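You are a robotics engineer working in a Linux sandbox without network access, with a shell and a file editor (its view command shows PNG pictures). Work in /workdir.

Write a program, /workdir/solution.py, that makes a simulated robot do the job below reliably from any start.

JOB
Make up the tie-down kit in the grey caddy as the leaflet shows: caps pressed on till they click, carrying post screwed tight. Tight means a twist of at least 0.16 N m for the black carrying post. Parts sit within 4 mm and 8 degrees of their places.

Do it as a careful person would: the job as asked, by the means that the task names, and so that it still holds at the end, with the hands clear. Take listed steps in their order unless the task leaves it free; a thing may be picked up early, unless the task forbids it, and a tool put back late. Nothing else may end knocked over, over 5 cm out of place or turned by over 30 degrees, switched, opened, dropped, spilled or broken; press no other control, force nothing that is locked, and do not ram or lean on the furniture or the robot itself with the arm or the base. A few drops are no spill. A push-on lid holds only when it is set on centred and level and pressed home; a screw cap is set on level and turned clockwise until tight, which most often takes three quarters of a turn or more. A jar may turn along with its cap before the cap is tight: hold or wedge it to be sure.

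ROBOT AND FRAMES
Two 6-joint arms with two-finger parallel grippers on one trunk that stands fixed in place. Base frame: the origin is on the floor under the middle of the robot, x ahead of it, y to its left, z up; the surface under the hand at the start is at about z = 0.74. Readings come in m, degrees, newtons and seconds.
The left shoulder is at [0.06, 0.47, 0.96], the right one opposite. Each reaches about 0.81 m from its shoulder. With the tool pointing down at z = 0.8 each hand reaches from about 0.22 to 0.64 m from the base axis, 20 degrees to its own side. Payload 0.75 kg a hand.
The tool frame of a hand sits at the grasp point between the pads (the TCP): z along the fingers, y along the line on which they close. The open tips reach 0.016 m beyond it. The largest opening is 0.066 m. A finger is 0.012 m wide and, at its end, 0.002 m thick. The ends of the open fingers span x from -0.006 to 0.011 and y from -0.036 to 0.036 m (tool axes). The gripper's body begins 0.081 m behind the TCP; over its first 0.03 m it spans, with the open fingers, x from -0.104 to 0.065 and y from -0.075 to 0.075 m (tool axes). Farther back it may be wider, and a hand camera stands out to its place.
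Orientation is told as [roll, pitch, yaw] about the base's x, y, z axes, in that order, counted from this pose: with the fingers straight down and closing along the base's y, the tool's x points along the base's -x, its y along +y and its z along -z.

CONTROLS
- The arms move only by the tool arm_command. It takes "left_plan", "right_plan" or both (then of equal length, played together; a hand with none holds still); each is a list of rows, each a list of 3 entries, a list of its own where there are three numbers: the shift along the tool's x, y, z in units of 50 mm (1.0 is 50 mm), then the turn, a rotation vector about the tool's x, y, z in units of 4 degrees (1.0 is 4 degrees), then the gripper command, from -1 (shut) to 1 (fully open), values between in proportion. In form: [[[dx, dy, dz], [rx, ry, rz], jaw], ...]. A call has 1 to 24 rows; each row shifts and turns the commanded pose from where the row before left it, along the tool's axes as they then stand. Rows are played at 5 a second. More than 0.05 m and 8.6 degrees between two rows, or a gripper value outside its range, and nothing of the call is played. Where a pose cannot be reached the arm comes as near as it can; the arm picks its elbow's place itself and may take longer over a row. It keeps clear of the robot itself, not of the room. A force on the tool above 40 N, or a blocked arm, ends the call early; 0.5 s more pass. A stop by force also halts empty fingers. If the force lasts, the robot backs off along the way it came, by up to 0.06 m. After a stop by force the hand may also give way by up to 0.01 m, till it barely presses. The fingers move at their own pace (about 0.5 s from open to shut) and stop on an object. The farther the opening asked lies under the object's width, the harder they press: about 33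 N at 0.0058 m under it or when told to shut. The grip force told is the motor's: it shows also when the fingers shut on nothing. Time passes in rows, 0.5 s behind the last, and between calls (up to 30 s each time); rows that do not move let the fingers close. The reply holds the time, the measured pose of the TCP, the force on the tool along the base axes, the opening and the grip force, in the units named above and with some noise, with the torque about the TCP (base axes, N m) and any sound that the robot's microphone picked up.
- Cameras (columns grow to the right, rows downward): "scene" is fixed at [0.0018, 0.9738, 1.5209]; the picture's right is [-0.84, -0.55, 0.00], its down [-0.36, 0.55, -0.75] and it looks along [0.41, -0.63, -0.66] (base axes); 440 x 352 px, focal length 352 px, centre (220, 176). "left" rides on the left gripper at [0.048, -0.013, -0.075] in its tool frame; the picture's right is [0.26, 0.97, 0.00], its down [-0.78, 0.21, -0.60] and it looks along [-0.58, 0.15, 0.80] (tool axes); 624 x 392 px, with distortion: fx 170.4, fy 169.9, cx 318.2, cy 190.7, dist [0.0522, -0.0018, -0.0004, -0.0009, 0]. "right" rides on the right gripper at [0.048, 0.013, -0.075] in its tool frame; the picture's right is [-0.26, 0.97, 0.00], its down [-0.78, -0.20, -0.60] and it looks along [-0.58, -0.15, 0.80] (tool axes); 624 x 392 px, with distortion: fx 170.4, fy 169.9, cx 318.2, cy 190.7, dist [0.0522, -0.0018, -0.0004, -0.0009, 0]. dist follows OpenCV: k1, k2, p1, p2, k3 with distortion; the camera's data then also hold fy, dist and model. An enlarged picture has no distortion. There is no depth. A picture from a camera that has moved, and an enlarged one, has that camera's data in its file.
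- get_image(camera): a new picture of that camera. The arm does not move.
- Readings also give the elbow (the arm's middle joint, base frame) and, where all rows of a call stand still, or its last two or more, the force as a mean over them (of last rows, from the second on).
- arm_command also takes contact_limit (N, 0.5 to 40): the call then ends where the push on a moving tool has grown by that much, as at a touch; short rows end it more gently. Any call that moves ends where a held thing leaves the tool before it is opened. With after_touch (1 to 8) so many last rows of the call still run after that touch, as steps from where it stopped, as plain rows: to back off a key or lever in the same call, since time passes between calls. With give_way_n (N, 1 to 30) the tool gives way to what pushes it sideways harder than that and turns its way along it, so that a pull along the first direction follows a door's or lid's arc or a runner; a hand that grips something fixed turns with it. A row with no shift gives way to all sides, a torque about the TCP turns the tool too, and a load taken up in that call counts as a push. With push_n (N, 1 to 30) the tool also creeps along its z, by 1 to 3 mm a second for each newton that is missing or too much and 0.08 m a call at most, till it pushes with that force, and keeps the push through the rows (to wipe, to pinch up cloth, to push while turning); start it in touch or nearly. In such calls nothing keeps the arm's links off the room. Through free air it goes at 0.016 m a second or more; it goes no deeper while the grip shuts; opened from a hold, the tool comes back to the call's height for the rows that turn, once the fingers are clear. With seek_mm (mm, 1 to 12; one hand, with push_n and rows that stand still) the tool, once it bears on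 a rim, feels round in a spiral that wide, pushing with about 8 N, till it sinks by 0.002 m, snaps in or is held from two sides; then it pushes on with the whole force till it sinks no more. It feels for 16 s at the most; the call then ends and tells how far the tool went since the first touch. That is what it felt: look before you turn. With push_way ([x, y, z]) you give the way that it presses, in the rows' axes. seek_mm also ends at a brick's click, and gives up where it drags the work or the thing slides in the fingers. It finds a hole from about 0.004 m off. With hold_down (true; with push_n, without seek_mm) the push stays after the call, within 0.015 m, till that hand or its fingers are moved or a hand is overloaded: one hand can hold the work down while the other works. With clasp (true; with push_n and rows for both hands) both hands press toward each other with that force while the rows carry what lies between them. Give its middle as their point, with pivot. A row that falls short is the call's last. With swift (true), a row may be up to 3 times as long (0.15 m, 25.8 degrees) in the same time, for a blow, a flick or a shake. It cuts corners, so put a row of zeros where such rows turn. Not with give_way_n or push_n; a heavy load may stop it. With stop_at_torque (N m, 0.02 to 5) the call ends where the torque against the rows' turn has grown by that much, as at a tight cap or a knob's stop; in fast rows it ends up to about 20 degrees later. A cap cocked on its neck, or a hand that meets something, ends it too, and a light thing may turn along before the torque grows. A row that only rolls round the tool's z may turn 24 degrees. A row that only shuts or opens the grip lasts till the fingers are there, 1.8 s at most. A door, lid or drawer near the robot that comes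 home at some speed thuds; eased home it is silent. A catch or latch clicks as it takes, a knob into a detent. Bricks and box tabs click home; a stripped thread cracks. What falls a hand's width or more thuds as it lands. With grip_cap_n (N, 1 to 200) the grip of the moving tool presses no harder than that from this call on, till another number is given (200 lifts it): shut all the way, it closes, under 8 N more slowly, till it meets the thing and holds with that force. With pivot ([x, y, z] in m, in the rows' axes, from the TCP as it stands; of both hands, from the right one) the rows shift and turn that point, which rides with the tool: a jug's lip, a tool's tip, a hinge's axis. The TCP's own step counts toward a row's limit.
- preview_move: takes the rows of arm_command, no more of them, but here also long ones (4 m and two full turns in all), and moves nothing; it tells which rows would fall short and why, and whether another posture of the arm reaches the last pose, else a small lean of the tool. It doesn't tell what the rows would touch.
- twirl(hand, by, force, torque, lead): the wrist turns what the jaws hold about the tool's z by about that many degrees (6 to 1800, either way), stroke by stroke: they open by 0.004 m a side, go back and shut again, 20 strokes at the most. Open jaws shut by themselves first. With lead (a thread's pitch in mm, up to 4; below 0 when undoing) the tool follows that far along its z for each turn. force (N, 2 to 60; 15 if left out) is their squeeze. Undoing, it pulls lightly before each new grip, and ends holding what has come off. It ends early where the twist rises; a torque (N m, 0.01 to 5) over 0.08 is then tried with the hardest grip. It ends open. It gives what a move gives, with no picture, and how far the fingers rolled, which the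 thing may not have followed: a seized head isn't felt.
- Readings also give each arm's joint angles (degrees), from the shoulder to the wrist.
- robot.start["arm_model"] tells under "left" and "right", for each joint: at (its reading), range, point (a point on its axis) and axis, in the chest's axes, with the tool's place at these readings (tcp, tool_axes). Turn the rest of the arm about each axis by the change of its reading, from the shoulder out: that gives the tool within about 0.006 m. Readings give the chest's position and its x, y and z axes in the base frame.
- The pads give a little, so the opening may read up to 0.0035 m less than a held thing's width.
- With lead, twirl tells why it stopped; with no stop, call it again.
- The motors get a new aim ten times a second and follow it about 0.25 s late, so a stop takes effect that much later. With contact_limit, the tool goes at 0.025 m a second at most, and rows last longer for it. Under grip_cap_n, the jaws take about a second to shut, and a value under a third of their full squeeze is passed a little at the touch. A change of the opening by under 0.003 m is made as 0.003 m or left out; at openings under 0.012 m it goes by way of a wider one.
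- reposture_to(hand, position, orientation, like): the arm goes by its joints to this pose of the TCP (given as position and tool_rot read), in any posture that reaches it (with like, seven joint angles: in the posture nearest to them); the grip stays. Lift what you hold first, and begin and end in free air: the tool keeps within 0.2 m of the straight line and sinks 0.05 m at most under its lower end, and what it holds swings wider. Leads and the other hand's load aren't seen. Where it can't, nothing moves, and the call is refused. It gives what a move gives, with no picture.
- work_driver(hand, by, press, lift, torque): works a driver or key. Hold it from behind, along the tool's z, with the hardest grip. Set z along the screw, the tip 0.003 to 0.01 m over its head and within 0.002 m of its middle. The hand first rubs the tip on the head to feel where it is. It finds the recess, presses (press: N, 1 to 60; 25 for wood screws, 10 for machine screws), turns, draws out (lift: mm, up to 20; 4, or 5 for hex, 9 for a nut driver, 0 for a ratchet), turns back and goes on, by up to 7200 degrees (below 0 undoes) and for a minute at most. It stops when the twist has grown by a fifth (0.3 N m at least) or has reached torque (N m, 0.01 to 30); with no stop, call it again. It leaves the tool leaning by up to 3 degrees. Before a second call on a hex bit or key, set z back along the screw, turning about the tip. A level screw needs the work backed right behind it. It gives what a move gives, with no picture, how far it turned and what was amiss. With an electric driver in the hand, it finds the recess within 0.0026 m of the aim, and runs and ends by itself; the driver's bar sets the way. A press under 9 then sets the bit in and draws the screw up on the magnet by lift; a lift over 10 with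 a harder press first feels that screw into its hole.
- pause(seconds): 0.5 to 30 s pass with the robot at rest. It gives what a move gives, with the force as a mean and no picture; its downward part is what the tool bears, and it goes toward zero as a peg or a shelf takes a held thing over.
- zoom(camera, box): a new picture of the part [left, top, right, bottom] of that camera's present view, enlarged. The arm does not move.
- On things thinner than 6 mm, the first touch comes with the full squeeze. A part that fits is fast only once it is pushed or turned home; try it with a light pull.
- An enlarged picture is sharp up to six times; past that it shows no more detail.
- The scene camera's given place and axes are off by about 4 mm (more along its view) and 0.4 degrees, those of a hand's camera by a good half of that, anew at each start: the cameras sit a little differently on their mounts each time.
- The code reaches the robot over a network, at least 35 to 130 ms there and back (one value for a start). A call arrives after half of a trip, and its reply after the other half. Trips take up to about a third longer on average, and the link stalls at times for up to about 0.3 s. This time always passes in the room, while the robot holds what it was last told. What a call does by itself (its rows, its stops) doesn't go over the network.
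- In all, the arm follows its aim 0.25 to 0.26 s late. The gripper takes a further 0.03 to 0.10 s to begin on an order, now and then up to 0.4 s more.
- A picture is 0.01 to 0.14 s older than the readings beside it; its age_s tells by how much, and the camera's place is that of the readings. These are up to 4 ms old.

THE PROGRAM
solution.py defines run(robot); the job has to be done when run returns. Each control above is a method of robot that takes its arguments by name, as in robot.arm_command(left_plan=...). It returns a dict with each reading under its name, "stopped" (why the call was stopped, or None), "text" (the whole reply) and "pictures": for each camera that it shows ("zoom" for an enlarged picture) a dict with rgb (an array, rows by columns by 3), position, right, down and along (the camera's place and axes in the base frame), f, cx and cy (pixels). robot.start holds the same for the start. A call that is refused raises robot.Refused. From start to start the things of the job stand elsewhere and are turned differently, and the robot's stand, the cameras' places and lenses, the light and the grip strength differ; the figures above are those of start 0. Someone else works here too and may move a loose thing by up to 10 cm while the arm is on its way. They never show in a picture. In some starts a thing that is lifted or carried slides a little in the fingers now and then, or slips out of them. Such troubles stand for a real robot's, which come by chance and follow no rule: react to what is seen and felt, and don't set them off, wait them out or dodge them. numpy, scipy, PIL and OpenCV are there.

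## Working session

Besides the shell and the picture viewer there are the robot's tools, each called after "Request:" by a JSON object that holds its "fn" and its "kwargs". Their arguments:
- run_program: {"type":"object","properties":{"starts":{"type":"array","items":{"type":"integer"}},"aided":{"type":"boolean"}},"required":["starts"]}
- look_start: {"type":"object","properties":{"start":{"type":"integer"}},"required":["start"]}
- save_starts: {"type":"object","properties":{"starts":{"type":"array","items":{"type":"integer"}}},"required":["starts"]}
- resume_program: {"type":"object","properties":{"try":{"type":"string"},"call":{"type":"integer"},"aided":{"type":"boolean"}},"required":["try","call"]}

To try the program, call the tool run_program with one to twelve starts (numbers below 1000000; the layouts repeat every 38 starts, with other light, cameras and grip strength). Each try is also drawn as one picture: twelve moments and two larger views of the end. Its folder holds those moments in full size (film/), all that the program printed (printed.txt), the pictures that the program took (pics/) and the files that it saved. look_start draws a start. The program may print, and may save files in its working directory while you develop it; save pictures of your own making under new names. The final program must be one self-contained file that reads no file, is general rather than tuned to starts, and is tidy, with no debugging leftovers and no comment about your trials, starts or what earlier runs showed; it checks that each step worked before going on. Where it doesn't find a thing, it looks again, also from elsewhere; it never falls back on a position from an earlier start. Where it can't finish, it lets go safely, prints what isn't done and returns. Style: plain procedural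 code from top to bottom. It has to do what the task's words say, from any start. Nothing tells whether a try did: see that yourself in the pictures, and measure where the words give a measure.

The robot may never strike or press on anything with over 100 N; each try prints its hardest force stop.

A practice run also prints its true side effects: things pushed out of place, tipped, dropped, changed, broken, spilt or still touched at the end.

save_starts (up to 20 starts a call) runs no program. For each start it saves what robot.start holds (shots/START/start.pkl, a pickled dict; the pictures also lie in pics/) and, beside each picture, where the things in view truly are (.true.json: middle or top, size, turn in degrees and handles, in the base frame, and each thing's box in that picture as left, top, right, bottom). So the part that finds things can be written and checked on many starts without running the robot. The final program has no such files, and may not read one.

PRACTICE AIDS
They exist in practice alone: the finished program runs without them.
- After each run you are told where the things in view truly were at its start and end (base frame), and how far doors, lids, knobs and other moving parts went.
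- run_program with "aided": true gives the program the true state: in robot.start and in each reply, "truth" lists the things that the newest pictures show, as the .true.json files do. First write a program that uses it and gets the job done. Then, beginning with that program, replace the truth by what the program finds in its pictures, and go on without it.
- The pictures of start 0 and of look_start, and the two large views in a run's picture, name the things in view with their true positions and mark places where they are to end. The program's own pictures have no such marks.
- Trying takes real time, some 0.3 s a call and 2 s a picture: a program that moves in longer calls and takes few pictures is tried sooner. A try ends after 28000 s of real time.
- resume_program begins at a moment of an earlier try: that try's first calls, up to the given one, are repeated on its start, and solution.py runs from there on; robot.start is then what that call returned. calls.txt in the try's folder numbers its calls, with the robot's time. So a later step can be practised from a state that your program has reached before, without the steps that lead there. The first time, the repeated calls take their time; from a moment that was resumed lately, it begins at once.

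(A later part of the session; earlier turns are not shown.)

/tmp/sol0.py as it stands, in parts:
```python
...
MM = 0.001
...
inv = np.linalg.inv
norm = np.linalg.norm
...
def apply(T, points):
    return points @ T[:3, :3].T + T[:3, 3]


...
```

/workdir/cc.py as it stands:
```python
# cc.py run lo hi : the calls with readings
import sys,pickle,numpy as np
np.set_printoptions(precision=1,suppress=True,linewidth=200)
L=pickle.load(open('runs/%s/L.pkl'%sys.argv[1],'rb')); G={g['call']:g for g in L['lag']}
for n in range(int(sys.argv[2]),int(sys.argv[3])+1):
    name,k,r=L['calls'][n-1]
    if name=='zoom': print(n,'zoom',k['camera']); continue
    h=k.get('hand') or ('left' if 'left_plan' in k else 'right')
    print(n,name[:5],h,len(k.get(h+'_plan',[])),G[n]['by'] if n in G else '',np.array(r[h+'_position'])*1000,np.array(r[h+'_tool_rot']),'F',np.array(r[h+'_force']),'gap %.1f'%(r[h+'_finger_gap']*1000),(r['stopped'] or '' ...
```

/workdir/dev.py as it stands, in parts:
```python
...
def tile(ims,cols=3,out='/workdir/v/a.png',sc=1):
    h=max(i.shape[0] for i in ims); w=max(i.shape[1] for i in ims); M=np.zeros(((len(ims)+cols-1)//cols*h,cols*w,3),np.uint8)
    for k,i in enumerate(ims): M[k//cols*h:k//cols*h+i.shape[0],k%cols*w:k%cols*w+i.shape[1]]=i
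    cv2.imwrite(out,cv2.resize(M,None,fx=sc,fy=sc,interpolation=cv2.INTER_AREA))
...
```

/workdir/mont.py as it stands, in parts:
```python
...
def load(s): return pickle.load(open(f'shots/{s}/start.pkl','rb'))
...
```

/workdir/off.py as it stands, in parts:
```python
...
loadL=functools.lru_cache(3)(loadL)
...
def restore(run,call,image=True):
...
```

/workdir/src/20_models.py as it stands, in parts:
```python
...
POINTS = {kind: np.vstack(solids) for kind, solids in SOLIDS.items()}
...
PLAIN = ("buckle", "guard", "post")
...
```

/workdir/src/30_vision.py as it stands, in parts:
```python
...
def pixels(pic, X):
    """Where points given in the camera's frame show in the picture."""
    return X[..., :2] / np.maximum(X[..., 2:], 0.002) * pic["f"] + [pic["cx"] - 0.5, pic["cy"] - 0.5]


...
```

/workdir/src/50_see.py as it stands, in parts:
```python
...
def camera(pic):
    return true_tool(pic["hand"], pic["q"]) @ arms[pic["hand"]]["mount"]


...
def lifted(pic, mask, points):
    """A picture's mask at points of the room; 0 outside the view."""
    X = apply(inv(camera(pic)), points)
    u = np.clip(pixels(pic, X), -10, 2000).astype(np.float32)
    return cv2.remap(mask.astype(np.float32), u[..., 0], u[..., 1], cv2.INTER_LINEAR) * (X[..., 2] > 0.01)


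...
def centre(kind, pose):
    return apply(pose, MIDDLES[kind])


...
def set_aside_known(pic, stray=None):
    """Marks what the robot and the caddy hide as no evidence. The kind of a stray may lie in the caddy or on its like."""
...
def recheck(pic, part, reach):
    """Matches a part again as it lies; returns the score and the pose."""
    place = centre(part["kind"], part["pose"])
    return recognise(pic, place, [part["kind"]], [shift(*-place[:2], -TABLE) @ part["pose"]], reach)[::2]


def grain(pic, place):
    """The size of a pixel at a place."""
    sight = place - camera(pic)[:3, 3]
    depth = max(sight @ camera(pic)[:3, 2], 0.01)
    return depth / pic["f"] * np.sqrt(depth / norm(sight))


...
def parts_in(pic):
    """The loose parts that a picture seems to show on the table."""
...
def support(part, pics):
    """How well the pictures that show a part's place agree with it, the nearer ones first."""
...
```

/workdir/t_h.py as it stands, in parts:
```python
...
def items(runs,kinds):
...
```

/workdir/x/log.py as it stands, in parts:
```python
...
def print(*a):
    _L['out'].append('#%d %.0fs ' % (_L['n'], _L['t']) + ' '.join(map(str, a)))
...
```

View /workdir/runs/030_start105/film.png

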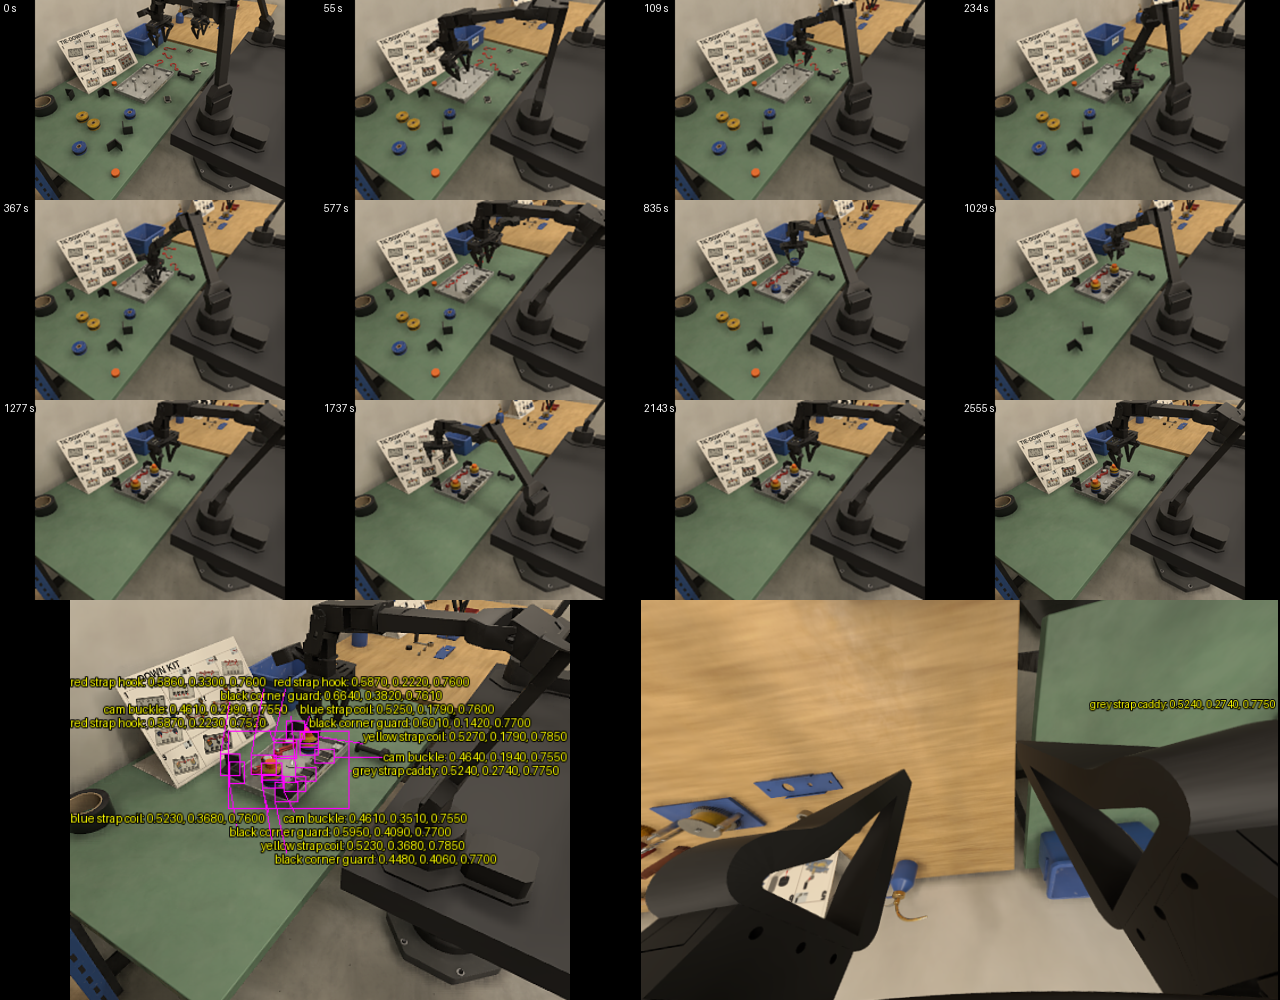

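```bash
cd /workdir && cat > mv.py <<'EOF'
# mv.py RUN kind lo hi: changes of the true poses of a kind
import sys,pickle,numpy as np
run,kind,lo,hi=sys.argv[1],sys.argv[2],int(sys.argv[3]),int(sys.argv[4])
L=pickle.load(open('runs/'+run+'/L.pkl','rb')); known=[]
for n,(name,k,r) in enumerate(L['calls'],1):
    for t in r.get('truth') or []:
        if kind in t['name']:
            v=np.r_[np.array(t['centre'])*1000,t['yaw'],t['tilt']]
            if not any(np.abs(v-w).max()<3 for w in known):
                known.append(v)
                if lo<=n<=hi: print(n,v.round().astype(int).tolist(),end=' | ')
print()
EOF
python3 mv.py 030_start105 guard 100 915; python3 mv.py 030_start108 guard 100 1420;  python3 mv.py 030_start108 yellow 100 640; python3 mv.py 030_start93 hook 490 520; sed -n '/^#622/,/^#715/p' runs/030_start105/out.txt | cut -c1-170
```

```text
584 [666, 368, 761, 104, 90] | 671 [666, 370, 761, 56, 90] | 672 [664, 381, 761, 5, 90] | 673 [664, 382, 761, -77, 90] | 726 [356, 728, 778, 79, 0] | 727 [520, 580, 777, -39, 2] | 728 [573, 392, 847, -161, 2] | 729 [598, 142, 801, 92, 0] | 733 [599, 144, 789, 91, 1] | 735 [599, 143, 785, 91, 1] | 736 [601, 142, 773, 91, 1] | 739 [601, 142, 770, 91, 0] | 751 [382, 616, 779, -137, 0] | 752 [594, 407, 801, -178, 0] | 756 [594, 410, 791, -179, 0] | 757 [593, 409, 788, -179, 0] | 758 [595, 409, 771, -179, 0] | 772 [792, 600, 762, 24, 0] | 774 [795, 598, 763, 7, 0] | 775 [791, 599, 772, 8, 1] | 776 [649, 555, 776, -55, 2] | 777 [466, 525, 778, -90, 2] | 781 [463, 527, 772, -89, 2] | 782 [467, 527, 763, -89, 2] | 797 [469, 528, 780, -88, 0] | 798 [449, 407, 802, -89, 0] | 802 [448, 406, 789, -89, 1] | 803 [448, 406, 771, -89, 1] | 
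533 [279, 556, 771, 86, 38] | 554 [279, 554, 771, 86, 42] | 555 [281, 553, 772, 84, 47] | 556 [294, 562, 771, 66, 53] | 559 [295, 564, 841, 66, 54] | 560 [271, 565, 891, 43, 52] | 564 [360, 476, 889, 72, 52] | 568 [395, 667, 891, 15, 53] | 572 [296, 567, 781, 51, 53] | 576 [299, 564, 771, 50, 54] | 578 [302, 563, 770, 53, 55] | 581 [301, 563, 842, 53, 55] | 582 [269, 561, 893, 47, 55] | 586 [360, 471, 889, 75, 55] | 590 [397, 662, 889, 18, 55] | 594 [316, 562, 782, 41, 56] | 598 [309, 564, 771, 54, 57] | 599 [309, 563, 770, 53, 60] | 600 [311, 564, 761, -31, 90] | 604 [313, 563, 761, -27, 90] | 735 [623, 578, 763, -89, 0] | 736 [619, 579, 776, -89, 1] | 737 [576, 338, 796, 31, 11] | 738 [503, 113, 804, 90, 0] | 742 [503, 112, 792, 90, 1] | 744 [503, 109, 793, 90, 2] | 745 [505, 107, 788, 90, 3] | 751 [505, 107, 802, 90, 3] | 755 [502, 111, 789, 90, 2] | 757 [504, 110, 771, 90, 1] | 774 [472, 561, 781, -171, 0] | 775 [504, 380, 801, 180, 0] | 779 [501, 377, 789, -180, 0] | 780 [502, 380, 788, -180, 0] | 782 [503, 379, 771, 180, 1] | 798 [396, 698, 778, -16, 0] | 799 [307, 557, 761, -33, 90] | 799 [357, 378, 801, -90, 0] | 803 [356, 377, 789, -90, 0] | 805 [356, 379, 770, -90, 0] | 1281 [306, 555, 775, -8, 90] | 1282 [407, 486, 787, 116, 149] | 1283 [396, 495, 776, 90, 178] | 1287 [396, 494, 772, 90, 178] | 1288 [399, 495, 763, 90, 178] | 1304 [324, 196, 803, 90, 180] | 1305 [355, 111, 805, 90, 180] | 1309 [356, 111, 790, 89, 178] | 1310 [356, 110, 771, 90, 179] | 
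555 [307, 502, 753, -93, 0] | 603 [310, 501, 770, -93, 1] | 604 [428, 341, 833, -122, 0] | 608 [429, 341, 822, -122, 0] | 610 [431, 339, 819, -122, 0] | 611 [428, 340, 799, -122, 0] | 612 [429, 340, 786, -122, 0] | 628 [550, 692, 773, -171, 1] | 629 [579, 312, 764, 165, 0] | 630 [430, 150, 835, 130, 1] | 634 [429, 152, 821, 130, 0] | 637 [428, 151, 799, 129, 0] | 638 [429, 150, 786, 129, 0] | 
499 [672, -20, 744, -81, 0] | 
#622 959s    let go: found 0.84 0.3 mm aside, 3.2 mm above, 0.3 degrees
#643 977s    ! arm_command {'heard': 'snap'} 
#646 980s    let go: found 0.83 0.4 mm aside, 1.2 mm above, 0.1 degrees
#646 980s   plan cap [673.5 374.2 747.2]  cost 0.8 left w30 tilt 20 stop None
#650 984s the cap isn't where it was
#665 999s   plan cap [686.  303.5 747.2]  cost 1.5 left w30 tilt 20 stop None
#669 1006s   plan cap [685.7 303.  747.2]  cost 1.5 left w30 tilt 20 stop None
#685 1025s cap: 0.8 mm aside, 3.1 mm above, 0.2 degrees off its seat
#689 1031s    let go: found 0.86 0.5 mm aside, 3.4 mm above, 0.9 degrees
#712 1051s    ! arm_command {'heard': 'snap'} 
#715 1055s    let go: found 0.86 0.5 mm aside, 0.7 mm above, 0.2 degrees
```

```bash
cd /workdir && awk -F'[# ]' '$2>=515 && $2<=605' runs/030_start108/out.txt | cut -c1-170; grep -m1 survey runs/030_start108/out.txt | cut -c1-600; python3 cc.py 030_start108 548 557 | cut -c1-220; echo; awk -F'[# ]' '$2>=480 && $2<=600' runs/030_start105/out.txt | cut -c1-170;  grep -m1 survey runs/030_start105/out.txt | cut -c1-600
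```

```text
#517 808s blue: 0.7 mm aside, 1.1 mm above, 0.4 degrees off its seat
#521 813s    let go: found 0.82 1.4 mm aside, 0.4 mm above, 0.7 degrees
#521 813s   plan blue [378.4 790.  752.4]  cost 0.0 left w54 tilt 1 stop None
#526 821s   plan blue [379.5 786.7 752.4]  cost 0.0 left w54 tilt 1 stop None
#545 852s blue: 0.6 mm aside, 0.6 mm above, 0.2 degrees off its seat
#549 858s    let go: found 0.80 0.3 mm aside, 0.3 mm above, 1.5 degrees
#549 858s   plan yellow [309.  507.9 752.4]  cost 0.1 left w54 tilt 1 stop None
#553 865s   plan yellow [307.9 504.3 752.4]  cost 0.1 left w54 tilt 1 stop None
#555 868s    ! arm_command {'stopped in row 4 (left hand)': 'the force on the tool passed its limit at 46 N (the readings are from after the stop); the commanded pose is 
#556 868s the left arm was stopped in row 4 (left hand): the force on the tool passed its limit at 46 N (the readings are from after the stop); the commanded pose is now 
#571 886s   stray? yellow 0.73 [309.2 499.4 758.5] lean 1 out [([0.307, 0.502, 0.752], -93.0, 0)]
#571 886s   plan yellow [307.3 503.2 752.4]  cost 0.1 left w54 tilt 1 stop None
#575 896s   plan yellow [309.4 500.3 752.4]  cost 0.1 left w54 tilt 1 stop None
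#577 898s    ! arm_command {'stopped in row 4 (left hand)': 'the force on the tool passed its limit at 44 N (the readings are from after the stop); the commanded pose is 
#578 899s the left arm was stopped in row 4 (left hand): the force on the tool passed its limit at 44 N (the readings are from after the stop); the commanded pose is now 
#593 917s   stray? yellow 0.72 [310.2 498.1 752.4] lean 1 out [([0.307, 0.501, 0.752], -93.0, 0)]
#593 917s   plan yellow [310.2 498.1 752.4]  cost 0.1 left w54 tilt 1 stop None
#597 926s   plan yellow [309.8 499.  752.4]  cost 0.1 left w54 tilt 1 stop None
#128 155s survey [431.2 242.5 269.7] blue(593,319|0.75) blue(378,790|0.72) buckle(448,-143|0.82) buckle(304,-59|0.82) buckle(362,-124|0.81) buckle(256,120|0.74) cap(415,499|0.86) cap(546,556|0.83) guard(473,556|0.83) guard(627,574|0.79) guard(404,695|0.77) guard(174,90|0.68) hook(445,-243|0.90) hook(554,-242|0.90) hook(489,14|0.87) hook(582,41|0.84) post(393,8|0.73) yellow(309,508|0.80) yellow(554,691|0.66)
548 arm_c left 2 on_seat [430.  148.6 811.8] [  1.4   1.1 -61.1] F [ 0.3 -0.3 -3. ] gap 58.2  [-0.  -0.1  0.   0.1 -0.1 -0.1]
549 zoom left
550 arm_c left 19 take [308.9 509.  812.4] [ 0.5  0.3 13.8] F [ 5.   0.1 -3.5] gap 66.0  [-0.2 -0.4  0.  -0.2  0.2  0.1]
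551 repos left 0  [309.6 510.2 813.1] [ 0.5 -0.1 14. ] F [ 1.7 -0.4 -2.7] gap 66.0  
552 arm_c left 1 take [309.6 510.3 813.1] [ 0.5 -0.1 14.1] F [ 2.1  0.1 -0.4] gap 66.0  [ 0.   0.  -0.   0.   0.  -0.1]
553 zoom left
554 arm_c left 4 grip [315.8 506.3 800.7] [ 0.1 -1.3 27.1] F [ 1.2 -2.9 20.5] gap 65.2  [-0.5 -1.2 -0.7  0.   0.2 -0.1]
555 arm_c left 4  [319.2 504.5 799.3] [-0.3 -2.4 27.4] F [-0.7 -1.6  3.3] gap 65.6 stopped in row 4 (left hand): the force  
556 repos left 0  [319.4 504.6 799.5] [-0.3 -2.5 27.3] F [0.5 0.2 2. ] gap 66.0  
557 repos left 0  [319.2 504.6 799.4] [-0.3 -2.4 27.3] F [0.  0.5 2.1] gap 66.0  

#492 770s hook: 0.6 mm aside, 2.1 mm above, 0.8 degrees off its seat
#496 775s    let go: found 0.95 0.5 mm aside, 1.1 mm above, 1.7 degrees
#496 775s   plan blue [440.9 531.9 752.4]  cost 0.0 left w54 tilt 1 stop None
#500 781s   plan blue [438.7 531.2 752.4]  cost 0.0 left w54 tilt 1 stop None
#519 806s blue: 0.8 mm aside, 2.6 mm above, 0.1 degrees off its seat
#523 810s    let go: found 0.86 1.6 mm aside, -0.2 mm above, 2.2 degrees
#523 810s   plan blue [489.3 797.6 752.4]  cost 0.1 left w54 tilt 1 stop None
#527 817s   plan blue [489.5 793.5 752.4]  cost 0.1 left w54 tilt 1 stop None
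#546 846s blue: 0.7 mm aside, 0.3 mm above, 0.2 degrees off its seat
#550 851s    let go: found 0.80 0.5 mm aside, 0.0 mm above, 1.6 degrees
#550 851s   plan yellow [537.3 673.7 752.4]  cost 0.0 left w54 tilt 1 stop None
#554 858s   plan yellow [534.7 669.6 752.4]  cost 0.0 left w54 tilt 1 stop None
#570 880s yellow: 0.8 mm aside, 1.3 mm above, 0.2 degrees off its seat
#574 885s    let go: found 0.91 1.0 mm aside, 0.0 mm above, 0.3 degrees
#574 885s   plan yellow [618.4 664.4 752.4]  cost 0.3 left w54 tilt 10 stop None
#578 891s   plan yellow [613.7 662.3 752.4]  cost 0.3 left w54 tilt 10 stop None
#593 914s yellow: 0.3 mm aside, 0.9 mm above, 0.2 degrees off its seat
#597 920s    let go: found 0.74 0.6 mm aside, 0.7 mm above, 0.4 degrees
#597 920s   plan cap [297.9 803.  747.2]  cost 0.0 left w30 tilt 1 stop None
#128 153s survey [526.8 267.7 -89.5] blue(441,532|0.76) blue(489,798|0.72) buckle(343,338|0.82) buckle(321,8|0.82) buckle(481,-229|0.82) buckle(311,-111|0.81) cap(669,366|0.85) cap(298,803|0.83) guard(645,487|0.85) guard(367,726|0.83) guard(796,591|0.80) guard(388,608|0.78) hook(468,20|0.87) hook(589,-91|0.87) hook(621,-192|0.82) hook(583,33|0.77) post(350,93|0.80) yellow(537,674|0.72) yellow(618,664|0.71)
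```

```bash
cd /workdir && python3 cc.py 030_start105 574 586 | cut -c1-170; python3 mv.py 030_start105 yellow 574 590; python3 - <<'EOF'
import pickle,numpy as np
L=pickle.load(open('/workdir/runs/030_start105/L.pkl','rb'))
for n in range(496,590):
    t=[(np.round(np.array(t['centre'])*1000).tolist(),t['tilt']) for t in L['calls'][n-1][2].get('truth') or [] if 'guard' in t['name'] and abs(t['centre'][0]-.65)<.05]
    if t: print(n,t[0][0][1],end='; ')
EOF
cat t69.py
```

```text
574 zoom left
575 arm_c left 17 take [607.7 666.5 810.8] [ 1.5 -8.9 17.9] F [2.2 0.6 1.1] gap 66.0  [-0.1 -0.3  0.5  0.2 -0.5 -0.3]
576 repos left 0  [607.5 666.5 810.4] [ 1.5 -8.8 17.9] F [1.6 0.4 0.6] gap 66.0  
577 arm_c left 1 take [607.1 666.6 809.8] [ 1.5 -8.7 17.9] F [-1.2 -0.6  1.5] gap 66.0  [ 0.  0.  0. -0.  0.  0.]
578 zoom left
579 arm_c left 2 grip [605.4 665.8 793.6] [ 1.2 -7.8 17.9] F [-7.1 -3.   1.2] gap 66.0  [ 0.1  0.2 -0.1 -0.1  0.6 -0.2]
580 arm_c left 3 align [607.3 664.9 786.1] [ 1.1 -8.3 17.3] F [-1.5 -0.3  2.5] gap 66.0  [ 0.   0.   0.  -0.3  0.2  0.4]
581 arm_c left 7 lower [607.8 663.9 765.4] [ 1.2 -8.3 17.4] F [-2.5 -0.6  1.6] gap 66.0  [-0.1  0.1 -0.  -0.1  0.2 -0.1]
582 arm_c left 3 grip [608.1 663.8 765.2] [ 1.3 -8.3 17.4] F [-1.8 -0.7  3.2] gap 51.2  [-0.1  0.1 -0.1  0.1  0.  -0.1]
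583 arm_c left 3 take [606.9 664.7 778. ] [ 1.3 -8.2 17.5] F [ 4.9  1.1 -2.3] gap 51.2  [-0.   0.2  0.1  0.   0.  -0.1]
584 arm_c left 24  [659.7 289.7 806.8] [ 1.8 -9.1 -7.6] F [-0.6  0.5 -1.9] gap 51.2  
585 arm_c left 13 insert [528.5 179.5 847.4] [  1.4  -8.8 -26.6] F [ 8.  -4.8 -1. ] gap 51.2  [-0.  -0.  -0.1 -0.1 -0.1 -0.2]
586 repos left 0  [527.9 179.4 847.7] [  1.3  -8.9 -26.9] F [ 1.1 -0.3 -4.1] gap 51.2  
583 [606, 668, 765, -89, 0] | 584 [658, 290, 795, -115, 0] | 585 [527, 178, 836, -133, 0] | 589 [527, 180, 824, -133, 0] | 590 [527, 179, 804, -133, 0] | 
496 494.0; 497 494.0; 498 494.0; 499 494.0; 500 494.0; 501 494.0; 502 494.0; 503 494.0; 504 494.0; 505 494.0; 506 494.0; 507 494.0; 508 494.0; 509 494.0; 510 494.0; 511 494.0; 512 494.0; 513 494.0; 514 494.0; 515 494.0; 516 494.0; 517 494.0; 518 494.0; 519 494.0; 520 494.0; 521 494.0; 522 494.0; 523 494.0; 524 494.0; 525 494.0; 526 494.0; 527 494.0; 528 494.0; 529 494.0; 530 494.0; 531 494.0; 532 494.0; 533 494.0; 534 494.0; 535 494.0; 536 494.0; 537 494.0; 538 494.0; 539 494.0; 540 494.0; 541 494.0; 542 494.0; 543 494.0; 544 494.0; 545 494.0; 546 494.0; 547 494.0; 548 494.0; 549 494.0; 550 494.0; 551 494.0; 552 494.0; 553 494.0; 554 494.0; 555 494.0; 556 494.0; 557 494.0; 558 494.0; 559 494.0; 560 494.0; 561 494.0; 562 494.0; 563 494.0; 564 494.0; 565 494.0; 566 494.0; 567 494.0; 568 494.0; 569 494.0; 570 494.0; 571 494.0; 572 494.0; 573 494.0; 574 494.0; 575 494.0; 576 494.0; 577 494.0; 578 494.0; 579 494.0; 580 494.0; 581 494.0; 582 494.0; 583 494.0; 584 368.0; 585 368.0; 586 368.0; 587 368.0; 588 368.0; 589 368.0; # a later survey: t69.py run lo hi
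exec(open('off.py').read())
np.set_printoptions(precision=0,suppress=True,linewidth=200)
run=sys.argv[1]; L=loadL(run); lo,hi=map(int,sys.argv[2:4])
cs=[c for c,P in L['pics'].items() if P['by'][-1] in('look_round','look_near') and P['zoom']==1 and lo<=c<=hi]
pics=[restore(run,c) for c in cs]; restore(run,max(cs[-1],min(k for k,P in L['pics'].items() if 'inspect' in P['by'])),False)
if len(cs)>8: loose.clear(); map_table(pics)
note_parts(pics)
print(' '.join('%s(%.0f,%.0f|%.2f)' % (p['kind'], *centre(p['kind'], p['pose'])[:2] / MM, p['score']) for p in sorted(loose, key=lambda p: p['kind'])))
for p in loose:
    if centre(p['kind'],p['pose'])[0]<.22:
        seat=[s for k,s in SEATS[len(seated):] if k==p['kind']][0]; r=plan(p,seat); G=p['pose']@r[2]['pose'] if r[2] else np.eye(4)
        print(p['kind'],'yaw %.0f'%(np.arctan2(p['pose'][1,0],p['pose'][0,0])/DEG),'cost %.1f %s w%.0f tilt %.0f'%(r[0],r[1],r[2]['width']/MM if r[2] else 0,np.arccos(-G[2,2]*.9999)/DEG),G[:3,3]/MM)
```

```bash
cd /workdir && cat > ls_.py <<'EOF'
# changes of the list of loose parts: ls_.py run kind
exec(open('off.py').read())
for run in sys.argv[2:]:
    L=loadL(run); last=None; kind=sys.argv[1]
    for c,P in L['pics'].items():
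        s=' '.join('%s(%.0f,%.0f|%.2f)'%(p['kind'][:2],*centre(p['kind'],p['pose'])[:2]/MM,p['score']) for p in P['loose'] if p['kind']==kind or kind=='plain' and p['kind'] in PLAIN)
        if s!=last: print(c,s)
        last=s
EOF
python3 ls_.py guard 030_start105 | head -8;  python3 ls_.py guard 030_start108 | head -5; python3 ls_.py plain 030_start148 | cut -c1-260 | head -32
```

```text
8 
134 gu(645,487|0.85) gu(367,726|0.83) gu(796,591|0.80) gu(388,608|0.78)
467 gu(367,726|0.83) gu(388,608|0.78) gu(796,591|0.67)
669 gu(367,726|0.83) gu(388,608|0.78) gu(796,591|0.67) gu(793,710|0.45)
732 gu(388,608|0.78) gu(796,591|0.67) gu(793,710|0.45)
755 gu(796,591|0.67) gu(793,710|0.45)
780 gu(793,710|0.45)
790 gu(793,710|0.45) gu(472,524|1.00)
8 
135 gu(473,556|0.83) gu(627,574|0.79) gu(404,695|0.77) gu(174,90|0.68)
575 gu(623,575|0.82) gu(473,556|0.80) gu(404,695|0.72) gu(174,90|0.68)
597 gu(624,574|0.84) gu(473,556|0.78) gu(403,694|0.74) gu(174,90|0.68)
741 gu(473,556|0.78) gu(403,694|0.74) gu(174,90|0.68)
8 
132 bu(267,-215|0.90) bu(346,-251|0.86) bu(295,-141|0.84) po(315,65|0.79) gu(428,641|0.74) bu(613,-126|0.71) gu(298,475|0.66) gu(433,473|0.64) gu(167,-96|0.64)
142 bu(267,-215|0.90) bu(346,-251|0.86) po(315,65|0.79) gu(428,641|0.74) bu(613,-126|0.71) gu(298,475|0.66) gu(433,473|0.64) gu(167,-96|0.64)
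154 bu(267,-215|0.90) bu(346,-251|0.86) po(315,65|0.79) gu(428,641|0.74) bu(613,-126|0.71) gu(298,475|0.66) gu(433,473|0.64) gu(167,-96|0.64) bu(252,-28|1.00)
164 bu(267,-215|0.90) bu(346,-251|0.86) po(315,65|0.79) gu(428,641|0.74) bu(613,-126|0.71) gu(298,475|0.66) gu(433,473|0.64) gu(167,-96|0.64)
187 bu(267,-215|0.90) po(315,65|0.79) gu(428,641|0.74) bu(613,-126|0.71) gu(298,475|0.66) gu(433,473|0.64) gu(167,-96|0.64)
201 bu(267,-215|0.90) po(315,65|0.79) gu(428,641|0.74) bu(613,-126|0.71) gu(298,475|0.66) gu(433,473|0.64) gu(167,-96|0.64) bu(252,-28|1.00)
212 bu(267,-215|0.90) po(315,65|0.79) gu(428,641|0.74) bu(613,-126|0.71) gu(298,475|0.66) gu(433,473|0.64) gu(167,-96|0.64)
237 po(315,65|0.79) gu(428,641|0.74) bu(613,-126|0.71) gu(298,475|0.66) gu(433,473|0.64) gu(167,-96|0.64)
249 po(315,65|0.79) gu(428,641|0.74) bu(613,-126|0.71) gu(298,475|0.66) gu(433,473|0.64) gu(167,-96|0.64) bu(252,-28|1.00)
256 po(315,65|0.79) gu(428,641|0.74) bu(613,-126|0.71) gu(298,475|0.66) gu(433,473|0.64) gu(167,-96|0.64)
270 bu(239,-111|0.79) po(312,64|0.79) gu(428,641|0.74) gu(298,475|0.66) gu(433,473|0.64) gu(167,-96|0.64) bu(171,154|0.59)
279 po(312,64|0.79) gu(428,641|0.74) gu(298,475|0.66) gu(433,473|0.64) gu(167,-96|0.64) bu(171,154|0.59)
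291 po(312,64|0.79) gu(428,641|0.74) gu(298,475|0.66) gu(433,473|0.64) gu(167,-96|0.64) bu(171,154|0.59) bu(248,-24|1.00)
301 po(312,64|0.79) gu(428,641|0.74) gu(298,475|0.66) gu(433,473|0.64) gu(167,-96|0.64) bu(171,154|0.59)
316 po(312,64|0.79) gu(428,641|0.74) gu(298,475|0.66) gu(433,473|0.64) gu(167,-96|0.64)
330 po(312,64|0.85) gu(428,641|0.74) gu(298,475|0.66) gu(433,473|0.64) gu(167,-96|0.64)
418 po(318,64|0.81) gu(427,641|0.74) bu(612,-124|0.72) gu(170,95|0.68) gu(298,478|0.67) gu(434,472|0.63)
428 po(318,64|0.81) gu(427,641|0.74) gu(170,95|0.68) gu(298,478|0.67) gu(434,472|0.63)
439 po(318,64|0.81) gu(427,641|0.74) gu(170,95|0.68) gu(298,478|0.67) gu(434,472|0.63) bu(248,-20|1.00)
449 po(318,64|0.81) gu(427,641|0.74) gu(170,95|0.68) gu(298,478|0.67) gu(434,472|0.63)
814 po(318,64|0.81) gu(427,641|0.74) gu(170,95|0.68) gu(434,472|0.63)
839 po(318,64|0.81) gu(170,95|0.68) gu(434,472|0.63)
860 po(318,64|0.81) gu(170,95|0.68)
875 po(318,64|0.81)
976 po(319,67|0.80) gu(371,539|0.65)
986 po(319,67|0.80)
1013 
1024 po(276,-44|1.00)
1034 
```

```bash
cd /workdir && cat t63.py; cat > t72.py <<'EOF'
# support of a part at x y in the wide pictures lo..hi: t72.py run lo hi kind x y
exec(open('off.py').read())
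run=sys.argv[1]; L=loadL(run); lo,hi=map(int,sys.argv[2:4]); kind=sys.argv[4]; xy=np.array(list(map(float,sys.argv[5:7])))*MM
cs=[c for c,P in L['pics'].items() if P['by'][-1] in('look_round','look_near') and P['zoom']==1 and lo<=c<=hi]
pics=[restore(run,c) for c in cs]; first=min(k for k,P in L['pics'].items() if 'inspect' in P['by'] or k>cs[-1] and P['loose']); restore(run,max(cs[-1],first),False)
for p in pics: set_aside_known(p)
cand=[q for p in pics for q in parts_in(p)]+[q for c in L['pics'] if c<=max(cs[-1],first) for q in L['pics'][c]['loose']]
cand=[q for q in cand if q['kind']==kind and norm(centre(kind,q['pose'])[:2]-xy)<.03]
part=max(cand[:12]+cand[-1:],key=lambda q:support(q,pics)); place=centre(kind,part['pose']); print(len(cand),place.round(3),'%.2f'%part['score'],'support %.2f'%support(part,pics)); ims=[]; R=45
for p in pics:
    shown=lifted(p,p['clear'],apply(part['pose'],POINTS[kind])[None]).mean()
    if shown>.85 and grain(p,place)<.003:
        w=(0.3/norm(place-camera(p)[:3,3]))**4; s=recheck(p,part,7)[0]; u=np.clip(pixels(p,apply(inv(camera(p)),place)).astype(int),[R,R],[624-R,388-R])
        im=cv2.resize(np.clip(255*(p['rgb']/255.)**.7,0,255).astype(np.uint8)[u[1]-R:u[1]+R,u[0]-R:u[0]+R,::-1],None,fx=2.5,fy=2.5,interpolation=cv2.INTER_CUBIC)
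        e=(pixels(p,apply(inv(camera(p))@part['pose'],POINTS[kind]))-u+R+.5)*2.5
        for x in e: cv2.circle(im,tuple(x.astype(int)),1,(0,255,255),-1)
        cv2.putText(im,f"{p['call']} w{w:.2f} s{s:.2f}",(3,14),0,.5,(0,255,255),1); ims.append(im)
if os.environ.get('ADD'): ims=pickle.load(open('v/ims.pkl','rb'))+ims
pickle.dump(ims,open('v/ims.pkl','wb')); tile(ims,6)
EOF
python3 t72.py 030_start105 448 466 guard 645 487; ADD=1 python3 t72.py 030_start108 0 130 guard 174 90;  ADD=1 python3 t72.py 030_start108 0 130 guard 291 582; ADD=1 python3 t72.py 030_start148 0 130 guard 167 -96
```

```text
# crops of survey pictures round a place: t63.py run x y [calls]
exec(open('off.py').read())
run=sys.argv[1]; X=np.array([float(sys.argv[2]),float(sys.argv[3]),TABLE+.01]); L=loadL(run)
cs=[int(a) for a in sys.argv[4:]] or [c for c,P in L['pics'].items() if 'look_round' in P['by'] and P['zoom']==1][:16]
pics=[restore(run,c) for c in cs]; restore(run,max(max(cs),min(k for k,P in L['pics'].items() if 'inspect' in P['by'])),False); ims=[]; R=int(os.environ.get('R',60))
for p in pics:
    Y=apply(inv(camera(p)),X); u=pixels(p,Y).astype(int)
    if Y[2]<0 or (u<0).any() or (u>[623,387]).any(): continue
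    im=cv2.copyMakeBorder((255*(p['rgb'][...,::-1]/255.)**.7).astype(np.uint8),R,R,R,R,0)[u[1]:u[1]+2*R,u[0]:u[0]+2*R]; im=cv2.resize(im,(300,300),interpolation=cv2.INTER_CUBIC); cv2.putText(im,'%d'%p['call'],(3,14),0,.5,(0,255,255),1); ims.append(im)
tile(ims,5)
53 [0.64 0.49 0.76] 0.78 support 0.12
1 [0.17 0.09 0.76] 0.68 support 0.68
5 [0.3  0.58 0.76] 0.61 support 0.57
2 [ 0.17 -0.1   0.76] 0.64 support 0.64
```

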